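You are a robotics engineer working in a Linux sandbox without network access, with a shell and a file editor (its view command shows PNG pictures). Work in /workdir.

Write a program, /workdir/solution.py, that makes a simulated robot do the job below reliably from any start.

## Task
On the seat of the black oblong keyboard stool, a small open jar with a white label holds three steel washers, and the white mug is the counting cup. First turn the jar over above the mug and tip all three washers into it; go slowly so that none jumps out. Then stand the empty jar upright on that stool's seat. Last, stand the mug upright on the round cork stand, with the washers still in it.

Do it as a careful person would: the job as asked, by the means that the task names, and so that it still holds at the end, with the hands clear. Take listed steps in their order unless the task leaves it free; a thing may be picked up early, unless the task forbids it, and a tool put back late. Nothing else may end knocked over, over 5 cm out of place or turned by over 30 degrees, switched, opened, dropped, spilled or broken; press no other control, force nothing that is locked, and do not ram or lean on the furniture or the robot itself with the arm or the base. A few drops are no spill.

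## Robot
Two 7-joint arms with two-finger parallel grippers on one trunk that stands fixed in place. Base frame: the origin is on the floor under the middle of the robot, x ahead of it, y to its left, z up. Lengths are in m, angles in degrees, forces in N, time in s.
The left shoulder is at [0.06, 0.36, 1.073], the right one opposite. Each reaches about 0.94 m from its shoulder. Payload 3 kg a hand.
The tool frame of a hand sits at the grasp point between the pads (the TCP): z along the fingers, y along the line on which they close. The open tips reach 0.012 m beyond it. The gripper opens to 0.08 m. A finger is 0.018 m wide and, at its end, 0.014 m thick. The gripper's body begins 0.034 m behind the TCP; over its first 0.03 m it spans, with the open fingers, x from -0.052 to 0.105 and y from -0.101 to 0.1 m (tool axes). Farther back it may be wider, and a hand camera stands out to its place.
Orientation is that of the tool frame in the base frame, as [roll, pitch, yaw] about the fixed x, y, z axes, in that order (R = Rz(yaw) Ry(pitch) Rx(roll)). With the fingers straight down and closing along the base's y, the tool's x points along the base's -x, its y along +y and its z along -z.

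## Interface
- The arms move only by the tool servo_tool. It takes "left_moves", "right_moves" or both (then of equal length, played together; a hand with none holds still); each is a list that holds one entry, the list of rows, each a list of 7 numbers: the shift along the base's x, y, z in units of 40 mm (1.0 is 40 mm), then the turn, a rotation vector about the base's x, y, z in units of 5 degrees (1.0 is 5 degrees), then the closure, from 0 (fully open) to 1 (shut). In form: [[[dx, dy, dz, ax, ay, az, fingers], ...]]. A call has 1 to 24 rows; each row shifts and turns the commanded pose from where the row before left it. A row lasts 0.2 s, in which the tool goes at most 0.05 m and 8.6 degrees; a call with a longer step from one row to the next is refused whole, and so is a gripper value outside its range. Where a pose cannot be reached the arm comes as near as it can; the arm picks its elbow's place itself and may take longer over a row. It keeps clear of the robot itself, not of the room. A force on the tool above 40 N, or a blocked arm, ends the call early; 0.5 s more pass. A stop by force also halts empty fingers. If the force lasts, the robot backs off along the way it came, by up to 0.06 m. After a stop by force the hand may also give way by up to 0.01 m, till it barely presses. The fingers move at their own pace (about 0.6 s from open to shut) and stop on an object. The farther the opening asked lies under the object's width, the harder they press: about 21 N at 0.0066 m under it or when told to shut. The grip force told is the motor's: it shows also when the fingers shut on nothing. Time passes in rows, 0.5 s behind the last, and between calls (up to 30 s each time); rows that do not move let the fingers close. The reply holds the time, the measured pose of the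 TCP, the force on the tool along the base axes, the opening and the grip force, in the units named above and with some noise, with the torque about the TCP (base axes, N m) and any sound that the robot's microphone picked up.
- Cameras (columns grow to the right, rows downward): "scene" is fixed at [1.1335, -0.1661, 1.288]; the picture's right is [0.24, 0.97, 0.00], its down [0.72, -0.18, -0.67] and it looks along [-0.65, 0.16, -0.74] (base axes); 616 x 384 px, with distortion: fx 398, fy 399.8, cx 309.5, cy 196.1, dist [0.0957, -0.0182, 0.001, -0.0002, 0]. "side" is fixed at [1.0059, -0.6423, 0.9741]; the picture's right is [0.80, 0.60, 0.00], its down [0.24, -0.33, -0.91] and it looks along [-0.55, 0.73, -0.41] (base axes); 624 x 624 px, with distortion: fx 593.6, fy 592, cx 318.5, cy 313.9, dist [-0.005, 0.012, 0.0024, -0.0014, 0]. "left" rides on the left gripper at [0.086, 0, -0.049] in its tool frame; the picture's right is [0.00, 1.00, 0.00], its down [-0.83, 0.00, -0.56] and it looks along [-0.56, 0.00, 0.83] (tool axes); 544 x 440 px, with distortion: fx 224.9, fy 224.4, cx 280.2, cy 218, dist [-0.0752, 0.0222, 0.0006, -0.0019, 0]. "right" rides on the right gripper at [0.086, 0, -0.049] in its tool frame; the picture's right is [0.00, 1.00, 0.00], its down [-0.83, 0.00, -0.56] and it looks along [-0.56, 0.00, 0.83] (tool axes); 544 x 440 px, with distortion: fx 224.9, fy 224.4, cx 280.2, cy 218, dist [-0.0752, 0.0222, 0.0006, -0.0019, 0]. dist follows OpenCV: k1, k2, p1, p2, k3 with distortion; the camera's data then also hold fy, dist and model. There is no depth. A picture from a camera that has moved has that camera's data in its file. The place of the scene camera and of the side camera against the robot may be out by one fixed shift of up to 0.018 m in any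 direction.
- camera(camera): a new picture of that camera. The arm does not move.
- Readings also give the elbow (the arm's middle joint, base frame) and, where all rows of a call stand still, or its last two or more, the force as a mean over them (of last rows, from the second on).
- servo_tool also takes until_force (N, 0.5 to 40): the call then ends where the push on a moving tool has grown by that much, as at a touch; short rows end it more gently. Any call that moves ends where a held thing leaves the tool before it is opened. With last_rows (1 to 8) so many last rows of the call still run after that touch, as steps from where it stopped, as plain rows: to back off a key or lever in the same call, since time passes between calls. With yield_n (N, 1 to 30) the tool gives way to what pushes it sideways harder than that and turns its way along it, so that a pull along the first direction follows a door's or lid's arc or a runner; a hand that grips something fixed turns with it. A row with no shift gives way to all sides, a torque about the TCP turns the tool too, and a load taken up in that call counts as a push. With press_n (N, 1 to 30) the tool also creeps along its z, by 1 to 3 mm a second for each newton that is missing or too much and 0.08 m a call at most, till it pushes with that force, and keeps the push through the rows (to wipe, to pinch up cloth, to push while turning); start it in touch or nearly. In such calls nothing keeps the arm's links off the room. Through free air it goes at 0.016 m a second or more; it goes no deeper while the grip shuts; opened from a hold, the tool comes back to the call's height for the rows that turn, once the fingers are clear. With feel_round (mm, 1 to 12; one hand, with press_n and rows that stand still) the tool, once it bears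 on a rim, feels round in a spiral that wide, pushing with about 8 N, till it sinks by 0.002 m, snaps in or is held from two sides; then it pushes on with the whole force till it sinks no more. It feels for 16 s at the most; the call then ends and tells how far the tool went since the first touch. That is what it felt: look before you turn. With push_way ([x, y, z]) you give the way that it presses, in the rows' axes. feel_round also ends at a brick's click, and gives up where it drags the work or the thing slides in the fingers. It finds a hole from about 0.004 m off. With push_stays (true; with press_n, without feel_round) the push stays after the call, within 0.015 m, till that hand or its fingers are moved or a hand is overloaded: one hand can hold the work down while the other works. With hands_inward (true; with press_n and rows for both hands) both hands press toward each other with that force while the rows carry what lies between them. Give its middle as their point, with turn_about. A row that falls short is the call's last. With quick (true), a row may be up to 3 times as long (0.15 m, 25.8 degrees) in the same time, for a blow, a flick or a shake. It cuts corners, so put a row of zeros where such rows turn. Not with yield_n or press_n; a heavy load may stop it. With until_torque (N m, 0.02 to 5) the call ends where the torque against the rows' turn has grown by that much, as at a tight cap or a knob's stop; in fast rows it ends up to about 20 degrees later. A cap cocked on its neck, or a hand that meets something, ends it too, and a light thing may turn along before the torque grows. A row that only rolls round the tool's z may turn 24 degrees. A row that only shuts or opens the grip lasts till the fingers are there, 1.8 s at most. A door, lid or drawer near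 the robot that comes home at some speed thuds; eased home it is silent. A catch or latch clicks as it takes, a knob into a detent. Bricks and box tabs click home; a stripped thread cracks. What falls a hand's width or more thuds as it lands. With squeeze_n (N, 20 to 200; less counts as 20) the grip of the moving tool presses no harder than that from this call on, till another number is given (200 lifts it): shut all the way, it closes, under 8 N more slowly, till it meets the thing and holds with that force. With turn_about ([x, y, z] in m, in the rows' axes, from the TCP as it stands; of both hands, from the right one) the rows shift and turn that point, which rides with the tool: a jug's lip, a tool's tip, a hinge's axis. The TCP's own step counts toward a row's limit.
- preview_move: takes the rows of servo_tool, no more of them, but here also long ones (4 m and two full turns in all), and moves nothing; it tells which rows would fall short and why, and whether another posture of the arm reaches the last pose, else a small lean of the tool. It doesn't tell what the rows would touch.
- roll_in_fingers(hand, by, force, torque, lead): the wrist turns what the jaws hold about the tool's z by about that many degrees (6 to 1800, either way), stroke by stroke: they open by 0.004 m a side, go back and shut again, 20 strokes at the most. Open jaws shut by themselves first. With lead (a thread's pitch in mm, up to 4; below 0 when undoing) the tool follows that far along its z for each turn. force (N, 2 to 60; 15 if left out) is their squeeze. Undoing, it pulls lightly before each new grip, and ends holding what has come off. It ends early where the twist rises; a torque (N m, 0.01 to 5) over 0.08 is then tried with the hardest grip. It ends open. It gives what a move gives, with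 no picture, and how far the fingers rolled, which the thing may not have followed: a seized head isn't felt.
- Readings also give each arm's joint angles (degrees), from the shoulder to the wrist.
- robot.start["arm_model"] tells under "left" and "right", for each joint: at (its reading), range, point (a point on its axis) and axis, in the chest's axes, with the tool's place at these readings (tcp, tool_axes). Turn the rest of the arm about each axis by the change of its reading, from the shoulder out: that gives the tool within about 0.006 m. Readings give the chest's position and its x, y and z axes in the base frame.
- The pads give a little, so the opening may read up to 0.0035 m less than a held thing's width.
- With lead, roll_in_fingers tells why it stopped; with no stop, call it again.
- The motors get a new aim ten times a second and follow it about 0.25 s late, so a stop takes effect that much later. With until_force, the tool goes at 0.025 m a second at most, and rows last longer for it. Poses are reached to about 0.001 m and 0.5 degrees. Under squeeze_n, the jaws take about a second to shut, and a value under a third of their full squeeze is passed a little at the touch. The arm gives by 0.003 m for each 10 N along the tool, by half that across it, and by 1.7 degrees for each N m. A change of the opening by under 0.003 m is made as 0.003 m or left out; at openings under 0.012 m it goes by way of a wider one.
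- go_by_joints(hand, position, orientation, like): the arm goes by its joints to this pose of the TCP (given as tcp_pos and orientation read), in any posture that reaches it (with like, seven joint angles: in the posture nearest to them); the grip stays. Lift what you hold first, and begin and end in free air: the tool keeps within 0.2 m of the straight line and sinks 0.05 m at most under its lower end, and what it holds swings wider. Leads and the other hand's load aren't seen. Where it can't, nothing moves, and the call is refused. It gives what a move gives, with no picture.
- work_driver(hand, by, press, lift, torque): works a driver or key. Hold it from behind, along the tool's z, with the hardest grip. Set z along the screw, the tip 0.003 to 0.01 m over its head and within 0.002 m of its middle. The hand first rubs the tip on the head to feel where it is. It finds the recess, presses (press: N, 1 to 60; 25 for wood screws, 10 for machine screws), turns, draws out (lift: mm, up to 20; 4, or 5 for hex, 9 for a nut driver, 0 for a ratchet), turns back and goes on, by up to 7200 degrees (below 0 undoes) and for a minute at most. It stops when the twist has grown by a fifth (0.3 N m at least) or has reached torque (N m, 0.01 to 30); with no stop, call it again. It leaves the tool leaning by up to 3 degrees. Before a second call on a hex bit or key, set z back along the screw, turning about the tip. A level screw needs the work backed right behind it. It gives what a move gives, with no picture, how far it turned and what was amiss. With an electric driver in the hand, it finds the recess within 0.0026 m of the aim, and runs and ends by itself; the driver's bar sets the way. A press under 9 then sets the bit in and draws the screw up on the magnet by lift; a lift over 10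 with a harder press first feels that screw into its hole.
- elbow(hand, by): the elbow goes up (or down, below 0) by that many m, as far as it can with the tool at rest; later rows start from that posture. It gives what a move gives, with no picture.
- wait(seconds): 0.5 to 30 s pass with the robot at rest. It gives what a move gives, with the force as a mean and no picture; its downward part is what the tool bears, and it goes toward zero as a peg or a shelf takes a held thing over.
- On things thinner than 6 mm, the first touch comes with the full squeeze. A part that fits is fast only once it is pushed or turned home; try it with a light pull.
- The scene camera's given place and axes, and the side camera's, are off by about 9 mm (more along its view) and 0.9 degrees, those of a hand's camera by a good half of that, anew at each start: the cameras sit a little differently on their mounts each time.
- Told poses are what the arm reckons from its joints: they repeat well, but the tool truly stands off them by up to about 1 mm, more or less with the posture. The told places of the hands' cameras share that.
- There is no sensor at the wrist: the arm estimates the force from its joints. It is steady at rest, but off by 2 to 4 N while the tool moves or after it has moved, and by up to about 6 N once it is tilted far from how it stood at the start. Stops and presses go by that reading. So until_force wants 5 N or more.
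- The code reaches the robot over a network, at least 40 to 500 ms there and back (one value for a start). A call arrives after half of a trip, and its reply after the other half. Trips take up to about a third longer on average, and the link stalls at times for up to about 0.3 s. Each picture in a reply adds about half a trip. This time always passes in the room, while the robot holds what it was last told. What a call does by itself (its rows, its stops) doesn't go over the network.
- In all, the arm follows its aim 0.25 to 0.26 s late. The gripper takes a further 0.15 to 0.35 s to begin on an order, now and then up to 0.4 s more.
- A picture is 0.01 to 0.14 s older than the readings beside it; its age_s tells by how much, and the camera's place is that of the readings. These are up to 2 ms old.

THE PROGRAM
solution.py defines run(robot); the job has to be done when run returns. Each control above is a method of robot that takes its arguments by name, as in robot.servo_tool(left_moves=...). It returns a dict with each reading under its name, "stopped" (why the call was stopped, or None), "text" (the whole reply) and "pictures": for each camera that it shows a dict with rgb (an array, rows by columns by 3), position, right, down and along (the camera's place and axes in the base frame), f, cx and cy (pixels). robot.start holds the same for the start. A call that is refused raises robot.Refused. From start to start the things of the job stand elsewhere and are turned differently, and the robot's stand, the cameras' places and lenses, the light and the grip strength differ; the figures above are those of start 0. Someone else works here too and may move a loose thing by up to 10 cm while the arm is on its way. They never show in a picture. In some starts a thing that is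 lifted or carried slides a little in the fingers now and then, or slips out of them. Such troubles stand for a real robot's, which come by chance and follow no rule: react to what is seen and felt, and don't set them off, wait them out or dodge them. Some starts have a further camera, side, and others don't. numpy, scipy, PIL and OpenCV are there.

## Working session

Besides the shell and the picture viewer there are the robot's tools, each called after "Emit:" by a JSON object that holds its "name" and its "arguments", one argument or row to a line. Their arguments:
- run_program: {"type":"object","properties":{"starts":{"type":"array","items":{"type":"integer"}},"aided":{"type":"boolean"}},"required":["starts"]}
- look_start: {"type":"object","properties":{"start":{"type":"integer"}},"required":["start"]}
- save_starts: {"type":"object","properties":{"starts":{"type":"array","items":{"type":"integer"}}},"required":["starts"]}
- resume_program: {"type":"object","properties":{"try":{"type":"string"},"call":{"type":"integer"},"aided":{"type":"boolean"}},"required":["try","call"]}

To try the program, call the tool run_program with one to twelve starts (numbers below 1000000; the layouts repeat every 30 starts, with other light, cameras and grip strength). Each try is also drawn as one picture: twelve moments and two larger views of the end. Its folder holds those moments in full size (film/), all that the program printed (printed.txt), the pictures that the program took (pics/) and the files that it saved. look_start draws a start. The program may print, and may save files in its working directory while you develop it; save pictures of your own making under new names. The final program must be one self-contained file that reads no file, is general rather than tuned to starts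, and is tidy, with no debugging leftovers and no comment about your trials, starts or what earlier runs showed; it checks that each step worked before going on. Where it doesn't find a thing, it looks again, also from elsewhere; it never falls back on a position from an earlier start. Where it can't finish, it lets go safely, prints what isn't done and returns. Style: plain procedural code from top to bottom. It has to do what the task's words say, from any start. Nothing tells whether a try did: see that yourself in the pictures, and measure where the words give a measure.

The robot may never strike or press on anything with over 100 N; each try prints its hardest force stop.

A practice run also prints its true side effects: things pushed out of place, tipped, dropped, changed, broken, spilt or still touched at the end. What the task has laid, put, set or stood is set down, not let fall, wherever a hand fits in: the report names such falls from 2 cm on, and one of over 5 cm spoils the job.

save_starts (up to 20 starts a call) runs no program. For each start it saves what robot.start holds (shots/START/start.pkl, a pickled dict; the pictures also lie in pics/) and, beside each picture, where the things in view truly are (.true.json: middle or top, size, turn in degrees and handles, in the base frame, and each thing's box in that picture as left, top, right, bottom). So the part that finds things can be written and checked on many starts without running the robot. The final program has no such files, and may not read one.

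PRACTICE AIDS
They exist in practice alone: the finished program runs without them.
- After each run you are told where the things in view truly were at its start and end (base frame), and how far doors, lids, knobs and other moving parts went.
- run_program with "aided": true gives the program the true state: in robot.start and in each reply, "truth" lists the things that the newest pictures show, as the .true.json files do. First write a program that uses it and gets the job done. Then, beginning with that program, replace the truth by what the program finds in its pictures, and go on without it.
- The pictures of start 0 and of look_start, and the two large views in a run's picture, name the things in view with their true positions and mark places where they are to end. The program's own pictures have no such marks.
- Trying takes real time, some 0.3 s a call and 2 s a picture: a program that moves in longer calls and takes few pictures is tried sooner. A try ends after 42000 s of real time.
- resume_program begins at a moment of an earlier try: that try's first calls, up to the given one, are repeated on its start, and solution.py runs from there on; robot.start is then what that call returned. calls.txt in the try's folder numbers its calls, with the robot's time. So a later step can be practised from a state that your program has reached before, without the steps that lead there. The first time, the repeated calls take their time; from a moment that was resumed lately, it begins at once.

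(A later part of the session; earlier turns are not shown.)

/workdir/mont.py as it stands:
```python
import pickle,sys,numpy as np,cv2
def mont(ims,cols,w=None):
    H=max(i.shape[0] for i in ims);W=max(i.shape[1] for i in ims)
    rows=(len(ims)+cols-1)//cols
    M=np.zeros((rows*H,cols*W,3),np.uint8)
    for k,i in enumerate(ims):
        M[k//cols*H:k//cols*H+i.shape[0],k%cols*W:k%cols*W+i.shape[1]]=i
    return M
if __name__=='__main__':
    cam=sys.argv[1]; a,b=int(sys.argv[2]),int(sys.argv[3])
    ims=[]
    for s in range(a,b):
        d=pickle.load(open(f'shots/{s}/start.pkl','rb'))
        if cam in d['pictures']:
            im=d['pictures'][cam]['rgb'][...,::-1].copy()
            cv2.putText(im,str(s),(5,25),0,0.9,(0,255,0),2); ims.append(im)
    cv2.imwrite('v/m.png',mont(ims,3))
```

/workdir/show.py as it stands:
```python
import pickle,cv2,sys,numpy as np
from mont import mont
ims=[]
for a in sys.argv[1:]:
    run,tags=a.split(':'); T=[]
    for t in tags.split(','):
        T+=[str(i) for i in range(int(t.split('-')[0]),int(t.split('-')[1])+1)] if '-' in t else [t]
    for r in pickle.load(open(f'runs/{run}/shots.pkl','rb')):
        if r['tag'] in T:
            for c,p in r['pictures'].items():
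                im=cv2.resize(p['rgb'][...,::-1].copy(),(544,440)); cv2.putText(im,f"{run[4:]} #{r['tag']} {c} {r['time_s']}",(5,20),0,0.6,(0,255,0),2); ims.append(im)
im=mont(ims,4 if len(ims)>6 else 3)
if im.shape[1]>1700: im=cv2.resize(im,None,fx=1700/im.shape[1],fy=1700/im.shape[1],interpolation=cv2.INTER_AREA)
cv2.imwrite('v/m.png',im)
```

```bash
cd /workdir && grep -v 'joints allow' runs/011_start3/log.txt | awk '$1>35 && $1<125' | grep -v -e 'err ' -e '  find view' | cut -c1-230 | sed 's/  */ /g' | head -130
```

```text
38.2 glide left [P[0.6024, 0.0191, 0.6614]z[0.38, -0.18, -0.91]] 0.035 7 -> True
38.2 picture 8 left
38.2 inspect left mug -> view:left
38.2 washer_score view:left [0.6524, -0.0036, 0.4758] 0.026 -> 0.15642126
38.2 servo_tool 21 left [0.6023, 0.1491, 0.7314] w 0.08 F [0.1, 1.0, 0.5] q [27.3, 44.5, -14.0, 124.6, -41.4, -18.4, -143.0]
41.0 glide left [P[0.6024, 0.1493, 0.731]z[0.38, -0.18, -0.91]] 0.035 7 -> True
41.0 servo_tool 22 right [0.6347, -0.1269, 0.6196] w 0.08 F [-0.9, 0.4, 0.0] q [32.2, 61.3, -10.2, 99.8, 148.8, 30.4, 25.3]
42.7 glide right [P[0.6348, -0.1272, 0.6201]z[0.54, 0.45, -0.71]] 0.035 7 -> True
42.7 picture 9 right
42.7 inspect right jar -> view:right
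42.7 bottom_contrast view:right P[0.655, -0.1104, 0.5363]z[0.06, -0.01, 1.0] -> 1.065
42.7 TEXT preview_move 24 every row is in reach
42.7 reachable right [P[0.607, -0.1675, 0.6128]z[0.6, 0.74, -0.3],P[0.6512, -0.1133, 0.5128]z[0.6, 0.74, -0.3]] -> True
42.7 choose_grasp [P[0.655, -0.1104, 0.5363]z[0.06, -0.01, 1.0]] -> [P[0.655, -0.1104, 0.5363]z[0.06, -0.01, 1.0],50]
42.7 servo_tool 25 right [0.6075, -0.167, 0.6128] w 0.08 F [-1.1, 1.8, 1.3] q [21.5, 65.7, -11.2, 111.0, 143.3, 75.6, 14.0]
45.8 glide right [P[0.607, -0.1675, 0.6128]z[0.6, 0.74, -0.3]] 0.025 6 -> True
45.8 picture 10 right
45.8 confirmed view:right jar -> True
45.8 picture 11 left
45.8 confirmed view:left mug -> True
45.8 servo_tool 28 right [0.6138, -0.1588, 0.5329] w 0.08 F [-1.8, 1.5, 2.3] q [20.7, 79.8, -9.8, 96.3, 145.3, 74.6, 13.9]
49.0 glide right [P[0.6133, -0.1598, 0.5328]z[0.6, 0.74, -0.3]] step=0.020 -> True
49.0 picture 12 right
49.0 confirmed view:right jar -> True
49.0 servo_tool 30 right [0.6512, -0.112, 0.5116] w 0.08 F [-2.0, 0.2, 1.2] q [20.2, 86.3, -5.5, 81.3, 145.1, 65.1, 15.4]
53.2 glide right [P[0.6514, -0.1129, 0.5116]z[0.6, 0.74, -0.3]] step=0.005 until_force=12 -> True
53.2 picture 13 right
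53.2 confirmed view:right jar -> True
53.2 servo_tool 32 right [0.6514, -0.1121, 0.5119] w 0.0565 F [-1.9, 0.1, 1.3] q [20.2, 86.3, -5.5, 81.4, 145.1, 65.1, 15.3]
56.1 glide right [P[0.6514, -0.1129, 0.5116]z[0.6, 0.74, -0.3]] -> True
56.1 grasp right jar [0.052,0.062] -> True
56.1 servo_tool 33 right [0.6515, -0.1245, 0.5366] w 0.0557 F [-0.4, 1.3, -0.7] q [19.1, 81.3, -5.7, 87.4, 143.9, 66.3, 15.0]
58.8 glide right [P[0.6516, -0.1159, 0.5196]z[0.6, 0.74, -0.3],P[0.652, -0.1249, 0.5366]z[0.6, 0.74, -0.3]] step=0.006 -> True
58.8 take_jar -> True
58.8 picture 14 right
58.8 find_in_hand view:right right -> P[0.0162, 0.0023, -0.0011]z[0.95, 0.0, -0.31]
58.8 jar_sits_well -> True
58.8 TEXT preview_move 35 every row is in reach
58.8 reachable right list23 -> True
58.8 choose_pour -> 18
58.8 TEXT servo_tool 36 stopped in row 6 (right hand): the held thing left the tool; the commanded pose is now the measured one
58.8 servo_tool 36 right [0.6572, -0.1242, 0.572] w 0.0385 F [-3.0, 1.0, 1.8] q [19.5, 75.0, -5.0, 93.9, 148.5, 65.5, 12.9]
62.6 glide right [P[0.652, -0.1249, 0.5715]z[0.6, 0.74, -0.3],P[0.6895, -0.1225, 0.5715]z[0.91, 0.3, -0.28],P[0.6895, -0.1225, 0.5715]z[0.91, 0.3, -0.28]] 0.010 4 -> False
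62.6 tip_jar -> False
62.6 servo_tool 37 right [0.6571, -0.1242, 0.5719] w 0.0794 F [-2.9, 1.2, 1.0] q [19.5, 75.0, -5.0, 93.9, 148.6, 65.5, 12.8]
64.5 glide right [P[0.6572, -0.1242, 0.572]z[0.66, 0.69, -0.3]] -> True
64.5 servo_tool 38 right [0.6086, -0.1746, 0.6713] w 0.0794 F [-1.3, 1.6, -0.5] q [16.6, 54.8, -6.7, 119.6, 144.0, 71.1, 10.7]
67.6 glide right [P[0.6159, -0.1677, 0.592]z[0.66, 0.69, -0.3],P[0.609, -0.175, 0.672]z[0.66, 0.69, -0.3]] step=0.015 -> True
67.6 servo_tool 39 right [0.6344, -0.1608, 0.7168] w 0.0794 F [-0.6, 0.1, 0.6] q [26.3, 45.1, -7.3, 111.9, 139.9, 27.0, 27.1]
69.5 glide right [P[0.6343, -0.1604, 0.7174]z[0.54, 0.45, -0.71]] 0.035 7 -> True
69.5 servo_tool 40 left [0.6022, 0.0184, 0.6628] w 0.08 F [-0.4, 2.0, 0.1] q [40.3, 59.0, -13.4, 107.3, -32.0, -12.6, -136.3]
71.4 glide left [P[0.6025, 0.0192, 0.6621]z[0.38, -0.18, -0.91]] 0.035 7 -> True
71.4 picture 15 left
71.4 servo_tool 42 left [0.6614, 0.1015, 0.66] w 0.08 F [0.7, 1.2, 0.8] q [22.2, 60.3, -5.9, 102.6, -41.3, -10.9, -142.4]
73.8 glide left [P[0.6617, 0.1033, 0.6596]z[0.38, -0.18, -0.91]] 0.035 7 -> True
73.8 picture 16 left
73.8 inspect left mug -> view:left
73.8 washer_score view:left [0.7078, 0.0806, 0.4761] 0.026 -> 0.1534387
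73.8 servo_tool 44 left [0.661, 0.2322, 0.7312] w 0.08 F [2.3, 0.2, 0.3] q [1.1, 46.9, 1.3, 115.8, -54.4, -10.8, -147.7]
76.3 glide left [P[0.6614, 0.2328, 0.7311]z[0.38, -0.18, -0.91]] 0.035 7 -> True
76.3 servo_tool 45 right [0.6365, -0.1402, 0.6362] w 0.0794 F [-0.5, 0.0, 1.4] q [28.0, 58.1, -7.5, 102.2, 146.4, 29.6, 23.2]
77.9 glide right [P[0.6363, -0.1404, 0.6368]z[0.54, 0.45, -0.71]] 0.035 7 -> True
77.9 picture 17 right
77.9 inspect right jar -> view:right
77.9 bottom_contrast view:right P[0.6521, -0.131, 0.5452]z[0.03, -0.05, 1.0] -> 1.110
77.9 TEXT preview_move 47 every row is in reach
77.9 reachable right [P[0.6047, -0.1873, 0.6218]z[0.61, 0.75, -0.26],P[0.6488, -0.133, 0.5218]z[0.61, 0.75, -0.26]] -> True
77.9 choose_grasp [P[0.6521, -0.131, 0.5452]z[0.03, -0.05, 1.0]] -> [P[0.6521, -0.131, 0.5452]z[0.03, -0.05, 1.0],50]
77.9 servo_tool 48 right [0.6042, -0.187, 0.6222] w 0.0794 F [-0.5, 2.1, 2.0] q [15.4, 64.5, -8.8, 112.7, 138.8, 77.9, 11.7]
81.3 glide right [P[0.6047, -0.1873, 0.6218]z[0.61, 0.75, -0.26]] 0.025 6 -> True
81.3 picture 18 right
81.3 confirmed view:right jar -> False
81.3 take_jar -> False
81.3 servo_tool 50 right [0.6936, -0.1691, 0.7168] w 0.0794 F [-2.1, -0.4, 0.1] q [26.9, 51.0, -10.3, 101.6, 129.5, 25.9, 39.2]
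83.9 glide right [P[0.6932, -0.1686, 0.7164]z[0.54, 0.45, -0.71]] 0.035 7 -> True
83.9 servo_tool 51 left [0.6612, 0.1016, 0.6611] w 0.08 F [0.5, 2.2, 1.6] q [22.3, 60.2, -6.5, 102.1, -45.0, -10.6, -138.6]
85.9 glide left [P[0.6614, 0.1028, 0.6611]z[0.38, -0.18, -0.91]] 0.035 7 -> True
85.9 picture 19 left
85.9 inspect left mug -> view:left
85.9 washer_score view:left [0.7069, 0.0815, 0.4759] 0.026 -> 0.16230524
85.9 servo_tool 53 left [0.6611, 0.2324, 0.7316] w 0.08 F [0.5, 0.8, -0.3] q [0.8, 47.0, 1.2, 115.1, -58.0, -10.6, -144.3]
88.5 glide left [P[0.6613, 0.2328, 0.7309]z[0.38, -0.18, -0.91]] 0.035 7 -> True
88.5 servo_tool 54 right [0.6325, -0.1487, 0.6215] w 0.0794 F [-0.2, 1.0, 1.2] q [30.5, 60.2, -10.6, 102.4, 147.1, 32.3, 24.8]
90.3 glide right [P[0.6325, -0.1486, 0.6214]z[0.54, 0.45, -0.71]] 0.035 7 -> True
90.3 picture 20 right
90.3 inspect right jar -> view:right
90.3 bottom_contrast view:right P[0.6531, -0.1312, 0.5361]z[0.07, 0.01, 1.0] -> 1.094
90.3 TEXT preview_move 56 every row is in reach
90.3 reachable right [P[0.6048, -0.1888, 0.6127]z[0.6, 0.73, -0.33],P[0.6488, -0.1344, 0.5127]z[0.6, 0.73, -0.33]] -> True
90.3 choose_grasp [P[0.6531, -0.1312, 0.5361]z[0.07, 0.01, 1.0]] -> [P[0.6531, -0.1312, 0.5361]z[0.07, 0.01, 1.0],50]
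90.3 servo_tool 57 right [0.6053, -0.1886, 0.613] w 0.0794 F [-0.8, 1.3, 0.8] q [19.5, 64.9, -11.7, 112.1, 140.5, 75.0, 14.4]
93.3 glide right [P[0.6048, -0.1888, 0.6127]z[0.6, 0.73, -0.33]] 0.025 6 -> True
93.3 picture 21 right
93.3 confirmed view:right jar -> True
93.3 picture 22 left
93.3 confirmed view:left mug -> True
93.3 servo_tool 60 right [0.6115, -0.1802, 0.5333] w 0.0794 F [-1.8, 0.0, 1.9] q [18.7, 78.8, -10.1, 97.8, 142.7, 74.1, 14.1]
96.6 glide right [P[0.6111, -0.181, 0.5327]z[0.6, 0.73, -0.33]] step=0.020 -> True
96.6 picture 23 right
96.6 confirmed view:right jar -> True
96.6 servo_tool 62 right [0.6492, -0.1332, 0.5121] w 0.0794 F [-1.1, 0.9, 1.3] q [18.4, 85.0, -5.8, 83.5, 142.7, 65.0, 15.8]
100.8 glide right [P[0.6488, -0.1345, 0.5119]z[0.6, 0.73, -0.33]] step=0.005 until_force=12 -> True
100.8 picture 24 right
100.8 confirmed view:right jar -> True
100.8 servo_tool 64 right [0.6494, -0.1335, 0.5123] w 0.0568 F [-1.0, 0.8, 1.5] q [18.4, 85.0, -5.9, 83.5, 142.7, 65.0, 15.8]
103.7 glide right [P[0.6488, -0.1345, 0.5119]z[0.6, 0.73, -0.33]] -> True
103.7 grasp right jar [0.052,0.062] -> True
103.7 servo_tool 65 right [0.6454, -0.1454, 0.5373] w 0.0568 F [-2.3, 1.1, 0.4] q [17.4, 79.9, -6.0, 90.0, 141.5, 66.4, 15.0]
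105.9 glide right [P[0.6478, -0.1373, 0.5199]z[0.6, 0.73, -0.33],P[0.6446, -0.1457, 0.5369]z[0.6, 0.73, -0.33]] step=0.006 -> True
105.9 take_jar -> True
105.9 picture 25 right
105.9 find_in_hand view:right right -> P[0.0224, 0.0014, -0.0029]z[0.95, -0.01, -0.32]
105.9 jar_sits_well -> True
105.9 TEXT preview_move 67 right hand would fall short: row 10, 11, 12, 13, 14, 15, 16, 17, 18, 19, 20, 21, 22 (row 10: joint 2, 5 at its end (1 is at the shoulder); short by 0.012 m and 8.0 degrees; another posture of the arm
105.9 reachable right list23 -> False
105.9 TEXT preview_move 68 right hand would fall short: row 1, 2, 3, 4, 5, 6, 7, 8, 9, 10, 11, 12, 13, 14, 15, 16, 17, 18, 19, 20, 21, 22, 23 (row 1: joint 2, 5 at its end (1 is at the shoulder); short by 0.015 m and 4.0 degre
105.9 reachable right list23 -> False
105.9 TEXT preview_move 69 right hand would fall short: row 1, 2, 3, 4, 5, 6, 7, 8, 9, 10, 11, 12, 13, 14, 15, 16, 17, 18, 19, 20, 21, 22, 23 (row 1: joint 2, 5 at its end (1 is at the shoulder); short by 0.026 m and 8.0 degre
105.9 reachable right list23 -> False
105.9 TEXT preview_move 70 every row is in reach
105.9 reachable right list23 -> True
105.9 choose_pour -> 24
105.9 servo_tool 71 right [0.7622, -0.0349, 0.5713] w 0.0568 F [-1.6, 2.2, -0.1] q [6.8, 96.1, 27.8, 53.1, 163.5, 36.9, -19.2]
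113.6 glide right [P[0.7617, -0.0356, 0.571]z[0.88, 0.39, -0.28]] 0.010 4 -> True
113.6 picture 26 right
113.6 find_in_hand view:right right -> P[0.0223, 0.0015, -0.0037]z[0.95, -0.0, -0.32]
113.6 jar_sits_well -> True
113.6 picture 27 left
113.6 confirmed view:left mug -> True
113.6 servo_tool 74 right [0.7468, 0.0283, 0.6149] w 0.0568 F [-0.6, -0.5, -1.2] q [0.1, 98.0, 45.6, 58.6, 163.9, 36.9, -125.6]
```

```bash
cd /workdir && python3 - <<'E'
import pickle,numpy as np
S=pickle.load(open('runs/011_start3/shots.pkl','rb'))
for r in S:
    w=[(t['name'],np.round(t['centre'],3).tolist()) for t in r.get('truth',[]) if 'washer' in t['name'] or t['name']=='mug']
    print(r['tag'],r['time_s'],list(r['pictures']),[x[1] for x in w])
E
```

```text
0 0.0 ['left'] [[0.652, -0.021, 0.514]]
1 0.0 ['right'] [[0.652, -0.021, 0.514]]
2 10.4 ['left'] [[0.652, -0.021, 0.514]]
3 13.1 ['left'] [[0.652, -0.021, 0.514], [0.65, -0.11, 0.477]]
4 15.5 ['left'] [[0.652, -0.021, 0.514]]
5 23.3 ['right'] [[0.652, -0.021, 0.514], [0.65, -0.11, 0.477]]
6 25.6 ['right'] [[0.652, -0.021, 0.514], [0.65, -0.11, 0.477]]
7 28.8 ['right'] [[0.652, -0.021, 0.514], [0.65, -0.11, 0.477]]
8 38.2 ['left'] [[0.652, -0.021, 0.514], [0.65, -0.11, 0.477]]
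9 42.7 ['right'] [[0.652, -0.021, 0.514], [0.65, -0.11, 0.477]]
10 45.8 ['right'] [[0.652, -0.021, 0.514], [0.65, -0.11, 0.477]]
11 45.8 ['left'] [[0.652, -0.021, 0.514], [0.65, -0.11, 0.477]]
12 49.0 ['right'] [[0.652, -0.021, 0.514], [0.65, -0.11, 0.477]]
13 53.2 ['right'] [[0.652, -0.021, 0.514], [0.65, -0.11, 0.472], [0.65, -0.11, 0.474], [0.65, -0.11, 0.477]]
14 58.8 ['right'] [[0.652, -0.021, 0.514], [0.652, -0.12, 0.485], [0.652, -0.12, 0.488], [0.652, -0.12, 0.49]]
15 71.4 ['left'] [[0.708, 0.062, 0.514], [0.648, -0.133, 0.472], [0.648, -0.133, 0.475], [0.648, -0.133, 0.477]]
16 73.8 ['left'] [[0.708, 0.062, 0.514], [0.648, -0.133, 0.472], [0.648, -0.133, 0.475], [0.648, -0.133, 0.477]]
17 77.9 ['right'] [[0.708, 0.062, 0.514], [0.648, -0.133, 0.477]]
18 81.3 ['right'] [[0.708, 0.062, 0.514], [0.648, -0.133, 0.477]]
19 85.9 ['left'] [[0.708, 0.062, 0.514], [0.648, -0.133, 0.477]]
20 90.3 ['right'] [[0.708, 0.062, 0.514], [0.648, -0.133, 0.477]]
21 93.3 ['right'] [[0.708, 0.062, 0.514], [0.648, -0.133, 0.477]]
22 93.3 ['left'] [[0.708, 0.062, 0.514], [0.648, -0.133, 0.477]]
23 96.6 ['right'] [[0.708, 0.062, 0.514], [0.648, -0.133, 0.477]]
24 100.8 ['right'] [[0.708, 0.062, 0.514], [0.648, -0.133, 0.472], [0.648, -0.133, 0.475], [0.648, -0.133, 0.477]]
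25 105.9 ['right'] [[0.708, 0.062, 0.514], [0.644, -0.145, 0.497], [0.645, -0.145, 0.499], [0.645, -0.145, 0.502]]
26 113.6 ['right'] [[0.708, 0.062, 0.514], [0.764, -0.035, 0.531], [0.764, -0.035, 0.533], [0.764, -0.035, 0.536]]
27 113.6 ['left'] [[0.708, 0.062, 0.514], [0.764, -0.035, 0.531], [0.764, -0.035, 0.533], [0.764, -0.035, 0.536]]
28 122.0 ['left'] [[0.708, 0.062, 0.514], [0.772, 0.005, 0.6], [0.769, 0.006, 0.6], [0.768, 0.008, 0.6]]
29 150.8 ['left'] [[0.708, 0.062, 0.514], [0.69, 0.094, 0.476], [0.726, 0.074, 0.473], [0.725, 0.075, 0.476]]
30 150.8 ['right'] [[0.708, 0.062, 0.514], [0.725, 0.075, 0.476]]
31 157.3 ['right'] [[0.708, 0.062, 0.514], [0.725, 0.075, 0.476]]
32 161.4 ['right'] [[0.708, 0.062, 0.514], [0.725, 0.075, 0.476]]
33 170.5 ['left'] [[0.708, 0.062, 0.514], [0.69, 0.094, 0.476], [0.726, 0.074, 0.473], [0.725, 0.075, 0.476]]
34 175.0 ['right'] [[0.708, 0.062, 0.514], [0.69, 0.094, 0.476], [0.726, 0.074, 0.473], [0.725, 0.075, 0.476]]
35 179.3 ['left'] [[0.708, 0.062, 0.514], [0.69, 0.094, 0.476], [0.726, 0.074, 0.473], [0.725, 0.075, 0.476]]
36 181.8 ['left'] [[0.708, 0.062, 0.514], [0.725, 0.075, 0.476]]
37 185.3 ['left'] [[0.708, 0.062, 0.514], [0.69, 0.094, 0.476]]
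38 189.7 ['left'] [[0.708, 0.062, 0.514]]
39 191.9 ['left'] [[0.711, 0.062, 0.514]]
40 191.9 ['left'] [[0.711, 0.062, 0.514]]
41 195.2 ['left'] [[0.71, 0.063, 0.551]]
42 195.2 ['left'] [[0.71, 0.063, 0.551]]
43 200.2 ['left'] [[0.667, 0.171, 0.557]]
44 200.2 ['left'] [[0.667, 0.171, 0.557]]
45 205.7 ['left'] [[0.667, 0.173, 0.534]]
46 212.1 ['left'] [[0.667, 0.171, 0.533], [0.651, 0.2, 0.491], [0.688, 0.181, 0.495]]
47 212.1 ['right'] [[0.667, 0.171, 0.533], [0.651, 0.2, 0.491], [0.688, 0.181, 0.495]]
```

```bash
cd /workdir && python3 show.py 011_start3:15,17,28,29,37,38,43,46,47
```

```text
(no output)
```

View /workdir/v/m.png

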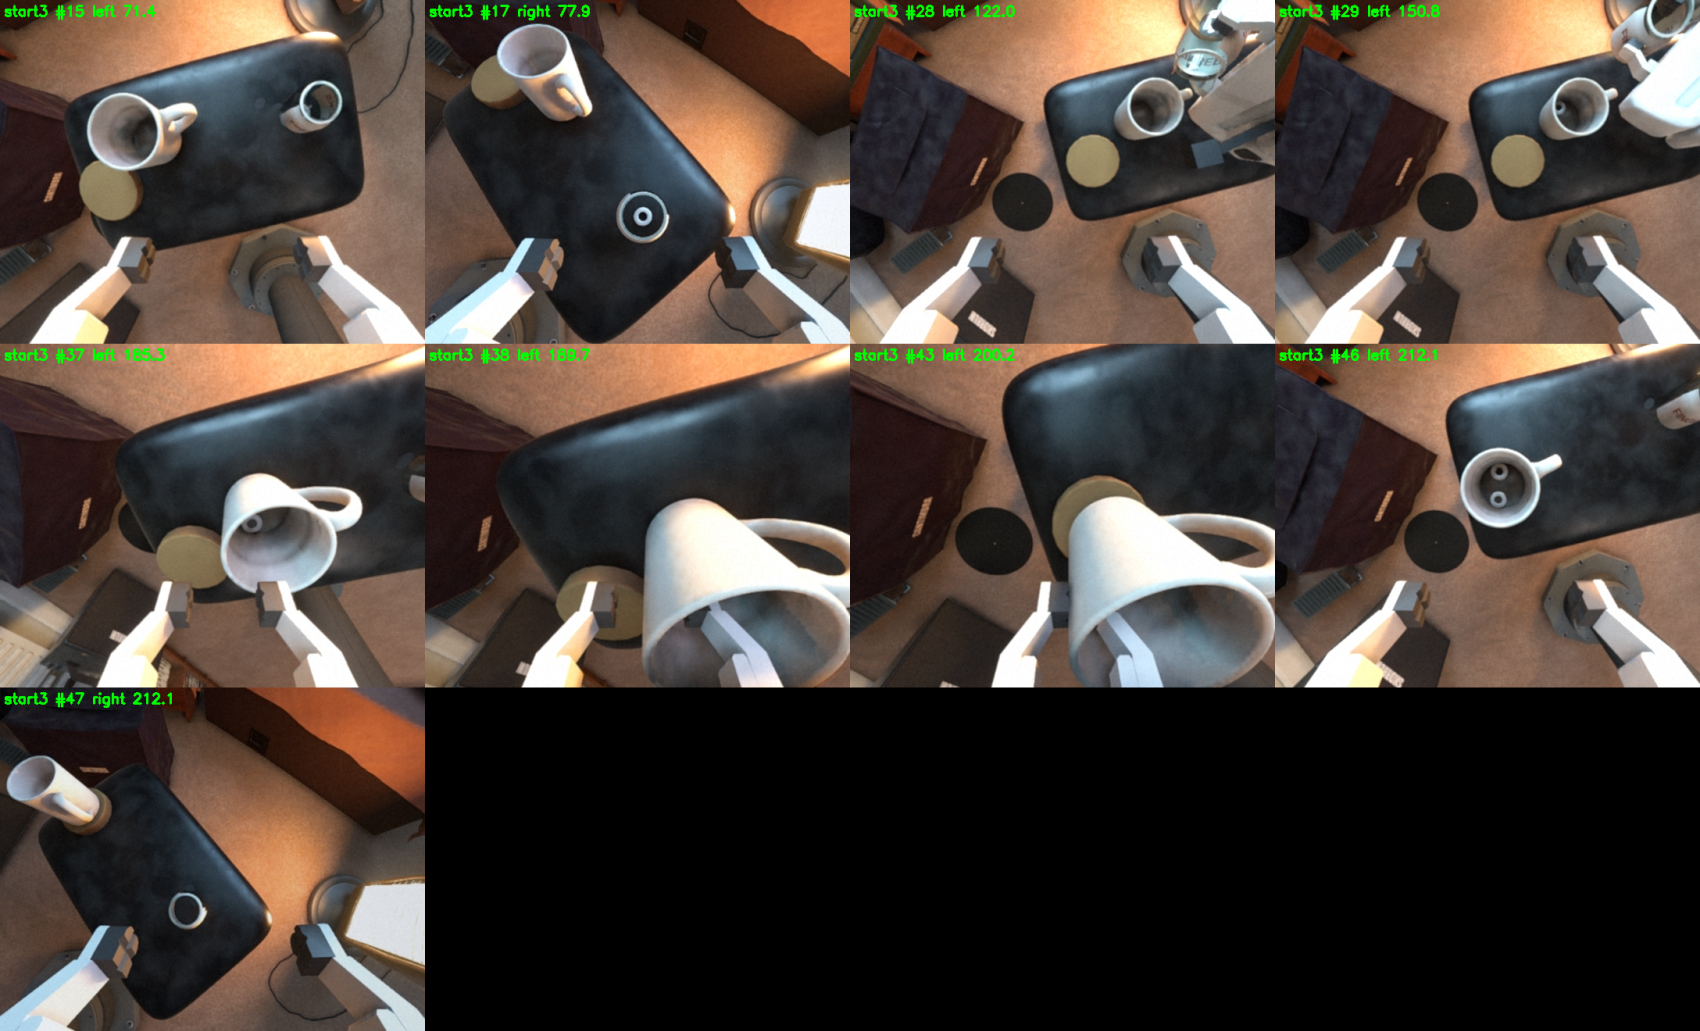

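```bash
cd /workdir && for s in 16 17; do grep -v 'joints allow' runs/011_start$s/log.txt | awk '/grasp left mug/{f=1} f' | grep -v -e 'find view.*None' | cut -c1-200 | sed 's/  */ /g' | grep -v picture | head -48; python3 - <<E
import pickle,numpy as np
S=pickle.load(open('runs/011_start$s/shots.pkl','rb'))
for r in S[-11:]:
    T={t['name']:t for t in r.get('truth',[])}
    o=[]
    if 'mug' in T: t=T['mug']; a=np.radians(t['yaw']); o.append((np.array(t['centre'])-0.0168*np.array([np.cos(a),np.sin(a),0])).round(4).tolist()); o.append({k:v for k,v in t.items() if k in('yaw','tilt','lean')})
    if 'cork record stand' in T: o.append(T['cork record stand']['centre'])
    print(r['tag'],r['time_s'],o)
E
done
```

```text
31 132.3 [[0.653, -0.1022, 0.553], {'yaw': -90.0, 'tilt': 2}, [0.667, 0.084, 0.474]]
32 136.2 [[0.6623, -0.0142, 0.558], {'yaw': -91.0, 'tilt': 3}, [0.667, 0.084, 0.474]]
33 136.2 [[0.6623, -0.0142, 0.558], {'yaw': -91.0, 'tilt': 3}, [0.667, 0.084, 0.474]]
34 140.2 [[0.6733, 0.0928, 0.559], {'yaw': -91.0, 'tilt': 3}, [0.667, 0.084, 0.474]]
35 140.2 [[0.6733, 0.0918, 0.559], {'yaw': -91.0, 'tilt': 3}, [0.667, 0.084, 0.474]]
36 145.2 [[0.6733, 0.0908, 0.532], {'yaw': -91.0, 'tilt': 4}, [0.667, 0.084, 0.474]]
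37 147.8 [[0.6733, 0.0908, 0.561], {'yaw': -91.0, 'tilt': 4}, [0.667, 0.084, 0.474]]
38 147.8 [[0.6733, 0.0908, 0.56], {'yaw': -91.0, 'tilt': 4}, [0.667, 0.084, 0.474]]
39 153.0 [[0.6733, 0.0908, 0.533], {'yaw': -91.0, 'tilt': 4}, [0.667, 0.084, 0.474]]
40 158.8 [[0.6743, 0.0918, 0.532], {'yaw': -91.0, 'tilt': 4}, [0.667, 0.084, 0.474]]
41 158.8 [[0.6743, 0.0918, 0.532], {'yaw': -91.0, 'tilt': 4}, [0.667, 0.084, 0.474]]
28 120.4 [[0.6536, -0.0532, 0.514], {'yaw': -92.0, 'tilt': 1}, [0.668, 0.132, 0.474]]
29 120.4 [[0.6536, -0.0542, 0.514], {'yaw': -92.0, 'tilt': 1}, [0.668, 0.132, 0.474]]
30 122.7 [[0.6526, -0.0532, 0.552], {'yaw': -92.0, 'tilt': 2}, [0.668, 0.132, 0.474]]
31 122.7 [[0.6526, -0.0532, 0.552], {'yaw': -92.0, 'tilt': 2}, [0.668, 0.132, 0.474]]
32 126.0 [[0.6616, 0.0338, 0.557], {'yaw': -92.0, 'tilt': 3}, [0.668, 0.132, 0.474]]
33 126.0 [[0.6616, 0.0338, 0.557], {'yaw': -92.0, 'tilt': 3}, [0.668, 0.132, 0.474]]
34 129.9 [[0.6716, 0.1388, 0.558], {'yaw': -92.0, 'tilt': 4}, [0.668, 0.132, 0.474]]
35 129.9 [[0.6716, 0.1388, 0.558], {'yaw': -92.0, 'tilt': 4}, [0.668, 0.132, 0.474]]
36 134.2 [[0.6736, 0.1398, 0.533], {'yaw': -92.0, 'tilt': 3}, [0.668, 0.132, 0.474]]
37 138.9 [[0.6736, 0.1408, 0.532], {'yaw': -92.0, 'tilt': 4}, [0.668, 0.132, 0.474]]
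38 138.9 [[0.6736, 0.1408, 0.532], {'yaw': -92.0, 'tilt': 4}, [0.668, 0.132, 0.474]]
```

```bash
cd /workdir && for s in 16; do grep -v 'joints allow' runs/011_start$s/log.txt | sed 's/  */ /g'| awk '/grasp left mug/{f=1} f' | cut -c1-200  | grep -v picture | head -70; done; for s in 3 5 9 10 12 13 14 15 16 17 18 19; do grep -h 'find view.* stand' runs/011_start$s/log.txt | tail -4 | grep -o 'z\[.*' | tr '\n' ' '; echo; done
```

```text
129.4 grasp left mug [0.002,0.012] -> True
129.4 take_mug -> True
129.4 find_in_hand view:left left -> P[0.0028, 0.0389, -0.0198]z[0.21, -0.0, -0.98]
129.4 find view:left stand -> P[0.6682, 0.0856, 0.4841]z[-0.01, 0.08, 1.0]
129.4 err stand [1.2 1.6 0.1]
129.4 confirmed view:left stand -> True
129.4 servo_tool 76 left [0.6685, -0.069, 0.5792] w 0.0059 F [-1.2, 0.3, -3.4] q [25.7, 85.6, 13.8, 57.7, -29.8, 28.8, -154.3]
132.3 glide left [P[0.6687, -0.0694, 0.5783]z[0.18, -0.08, -0.98]] 0.010 3 -> True
132.3 find_in_hand view:left left -> P[0.0021, 0.0391, -0.0191]z[0.21, 0.01, -0.98]
132.3 find view:left stand -> P[0.6682, 0.0851, 0.484]z[-0.01, 0.08, 1.0]
132.3 err stand [1.2 1.1 0. ]
132.3 confirmed view:left stand -> True
132.3 servo_tool 79 left [0.6773, 0.0217, 0.5792] w 0.0059 F [-0.3, 1.7, -3.5] q [14.2, 78.4, 14.2, 76.4, -33.4, 13.8, -157.6]
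136.2 glide left [P[0.6768, 0.0207, 0.579]z[0.2, -0.17, -0.96]] 0.010 3 -> True
136.2 find_in_hand view:left left -> P[0.0011, 0.0408, -0.0185]z[0.21, -0.01, -0.98]
136.2 find view:left stand -> P[0.6683, 0.085, 0.4845]z[0.0, 0.09, 1.0]
136.2 err stand [1.3 1. 0.5]
136.2 confirmed view:left stand -> True
136.2 servo_tool 82 left [0.6881, 0.1277, 0.5808] w 0.0059 F [-0.6, 1.3, -0.7] q [2.6, 74.6, 15.2, 85.8, -33.9, 10.0, -166.5]
140.2 glide left [P[0.6882, 0.1279, 0.5797]z[0.19, -0.17, -0.97]] 0.010 3 -> True
140.2 find_in_hand view:left left -> P[0.0013, 0.0401, -0.0186]z[0.21, -0.0, -0.98]
140.2 find view:left stand -> P[0.6682, 0.0851, 0.4857]z[0.0, 0.09, 1.0]
140.2 err stand [1.2 1.1 1.7]
140.2 confirmed view:left stand -> True
140.2 servo_tool 85 left [0.6886, 0.1264, 0.5531] w 0.0059 F [-2.9, 2.5, 3.7] q [2.6, 79.7, 15.7, 80.8, -34.0, 10.1, -167.9]
145.2 glide left [P[0.6875, 0.1271, 0.5488]z[0.19, -0.18, -0.97]] step=0.002 until_force=6 -> True
145.2 find_in_hand view:left left -> P[0.0013, 0.0405, -0.0187]z[0.21, -0.01, -0.98]
145.2 lower left P[0.6683, 0.0936, 0.5803]z[0.0, 0.09, 1.0] 0.006 -> False
145.2 servo_tool 87 left [0.6886, 0.1265, 0.5818] w 0.0059 F [-2.0, 2.1, -3.5] q [2.5, 74.6, 15.4, 85.7, -34.6, 10.3, -166.0]
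147.8 glide left [P[0.6875, 0.1271, 0.5808]z[0.19, -0.18, -0.97],P[0.6878, 0.1275, 0.5808]z[0.19, -0.17, -0.97],P[0.6878, 0.1275, 0.5808]z[0.19, -0.17, -0.97]] 0.010 3 -> True
147.8 find_in_hand view:left left -> P[0.0014, 0.0405, -0.0189]z[0.21, -0.0, -0.98]
147.8 find view:left stand -> P[0.6687, 0.0848, 0.4867]z[-0.0, 0.09, 1.0]
147.8 err stand [1.7 0.8 2.7]
147.8 confirmed view:left stand -> True
147.8 TEXT servo_tool 90 stopped in row 16 (left hand): the force on the tool changed by as much as was asked; the commanded pose now lies on the row's line, as far along as the tool got
147.8 servo_tool 90 left [0.6886, 0.1268, 0.5534] w 0.0059 F [1.0, -0.2, -2.2] q [2.8, 79.5, 15.3, 81.0, -34.8, 9.7, -166.6]
153.0 glide left [P[0.6881, 0.1271, 0.5496]z[0.2, -0.18, -0.96]] step=0.002 until_force=6 -> False
153.0 find_in_hand view:left left -> P[0.001, 0.0407, -0.0187]z[0.21, -0.0, -0.98]
153.0 lower left P[0.6685, 0.0934, 0.5813]z[-0.0, 0.09, 1.0] 0.006 -> True
153.0 carry_mug -> None
153.0 servo_tool 92 left [0.6888, 0.1269, 0.5536] w 0.0361 F [-0.1, -0.3, 0.8] q [2.9, 79.5, 15.2, 81.0, -34.9, 9.7, -166.6]
155.0 glide left [P[0.6886, 0.1268, 0.5534]z[0.19, -0.18, -0.97]] -> True
155.0 servo_tool 93 left [0.6882, 0.1263, 0.6243] w 0.0361 F [0.9, 0.7, 0.7] q [0.9, 67.9, 16.5, 92.0, -36.1, 10.5, -164.1]
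157.0 glide left [P[0.6886, 0.1268, 0.6234]z[0.19, -0.18, -0.97]] step=0.012 -> True
157.0 servo_tool 94 left [0.6173, 0.117, 0.6745] w 0.0801 F [-1.4, 1.0, 0.0] q [29.4, 55.0, -12.5, 114.8, -35.5, -17.9, -143.7]
158.8 glide left [P[0.6168, 0.1172, 0.6744]z[0.38, -0.18, -0.91]] 0.035 7 -> True
158.8 find view:left mug reach=0.130 -> P[0.6746, 0.0963, 0.5778]z[-0.03, 0.08, 1.0]
158.8 err mug [ 0.3 4.5 -1.7]
158.8 inspect left mug -> view:left
158.8 find view:right stand -> P[0.6684, 0.0836, 0.4859]z[0.0, 0.08, 1.0]
158.8 err stand [ 1.4 -0.4 1.9]
158.8 confirmed view:right stand -> True
158.8 servo_tool 97 left [0.6223, 0.25, 0.7474] w 0.0801 F [-0.3, 1.8, 0.2] q [7.4, 41.5, -7.2, 124.9, -54.1, -17.0, -146.1]
161.6 glide left [P[0.6227, 0.2505, 0.7471]z[0.38, -0.18, -0.91]] 0.035 7 -> True
z[-0.0, 0.11, 0.99] z[-0.01, 0.11, 0.99] z[-0.01, 0.11, 0.99] z[0.0, 0.1, 1.0] 
z[-0.01, 0.09, 1.0] z[-0.0, 0.09, 1.0] z[-0.0, 0.1, 1.0] z[0.01, 0.1, 1.0] 
z[-0.0, 0.08, 1.0] z[-0.01, 0.08, 1.0] z[-0.01, 0.08, 1.0] z[0.0, 0.09, 1.0] 
z[0.01, 0.1, 1.0] z[0.01, 0.1, 0.99] z[0.0, 0.1, 1.0] z[0.01, 0.08, 1.0] 
z[0.0, 0.08, 1.0] z[0.02, 0.09, 1.0] z[0.02, 0.09, 1.0] z[0.02, 0.09, 1.0] 
z[-0.0, 0.08, 1.0] z[-0.01, 0.09, 1.0] z[-0.01, 0.09, 1.0] z[-0.0, 0.09, 1.0] 
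z[-0.0, 0.08, 1.0] z[0.01, 0.1, 1.0] z[0.01, 0.1, 1.0] z[0.01, 0.09, 1.0] 
z[-0.01, 0.08, 1.0] z[-0.0, 0.09, 1.0] z[0.0, 0.08, 1.0] z[0.01, 0.08, 1.0] 
z[0.0, 0.09, 1.0] z[0.0, 0.09, 1.0] z[-0.0, 0.09, 1.0] z[0.0, 0.08, 1.0] 
z[0.01, 0.09, 1.0] z[0.02, 0.1, 1.0] z[0.01, 0.1, 1.0] z[0.02, 0.09, 1.0] 
z[-0.01, 0.08, 1.0] z[0.0, 0.1, 1.0] z[0.0, 0.09, 1.0] z[0.01, 0.08, 1.0] 
z[0.0, 0.08, 1.0] z[0.0, 0.09, 1.0] z[-0.01, 0.09, 1.0] z[-0.01, 0.09, 1.0] 
```

```bash
cd /workdir && ls shots/11/pics && python3 - <<'E'
import cv2,json
from mont import mont
ims=[cv2.resize(cv2.imread(f'shots/11/pics/000_{c}.png'),(816,600),interpolation=cv2.INTER_CUBIC) for c in ('scene','left')]
cv2.imwrite('v/m.png',mont(ims,2))
for t in json.load(open('shots/11/pics/000_scene.true.json'))['things']: print({k:v for k,v in t.items() if k!='box'})
import glob
for f in sorted(glob.glob('shots/*/pics/000_left.true.json'),key=lambda s:int(s.split('/')[1])):
    T=json.load(open(f))['things']
    print(f.split('/')[1],[(t['name'],t.get('centre')) for t in T if 'record' in t['name'] and 'stand' not in t['name'] and t.get('centre',[0,0,0])[2]>0.3],end='; ')
E
```

```text
000_left.json
000_left.png
000_left.true.json
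000_right.json
000_right.png
000_right.true.json
000_scene.json
000_scene.png
000_scene.true.json
000_side.json
000_side.png
000_side.true.json
{'name': 'small jar', 'centre': [0.652, -0.16, 0.509], 'size': [0.058, 0.058, 0.086], 'yaw': -90.0, 'tilt': 3, 'foot_top_z': [0.465, 0.554]}
{'name': 'mug', 'centre': [0.652, -0.071, 0.514], 'size': [0.116, 0.078, 0.095], 'yaw': -92.0, 'tilt': 1, 'foot_top_z': [0.465, 0.563], 'handles': [[0.65, -0.125, 0.521]]}
{'name': 'washer', 'centre': [0.65, -0.16, 0.477], 'size': [0.024, 0.024, 0.003], 'yaw': -90.0, 'tilt': 3, 'foot_top_z': [0.475, 0.479]}
{'name': 'stool seat', 'top': [0.651, -0.052, 0.468], 'size': [0.4, 0.22], 'yaw': -100.0}
{'name': 'vinyl record', 'centre': [0.666, 0.176, 0.48], 'size': [0.3, 0.3, 0.002], 'yaw': -66.0, 'tilt': 7, 'foot_top_z': [0.456, 0.505]}
0 []; 1 []; 2 []; 3 []; 4 []; 5 []; 6 []; 7 []; 8 []; 9 []; 10 []; 11 [('vinyl record', [0.666, 0.176, 0.48])]; 12 []; 13 []; 14 []; 15 []; 16 []; 17 []; 18 []; 19 []; 20 []; 21 []; 22 []; 23 []; 24 []; 25 []; 26 []; 27 []; 28 []; 29 []; 30 []; 31 []; 32 []; 33 []; 35 []; 41 []; 71 []; 101 []; 131 []; 
```

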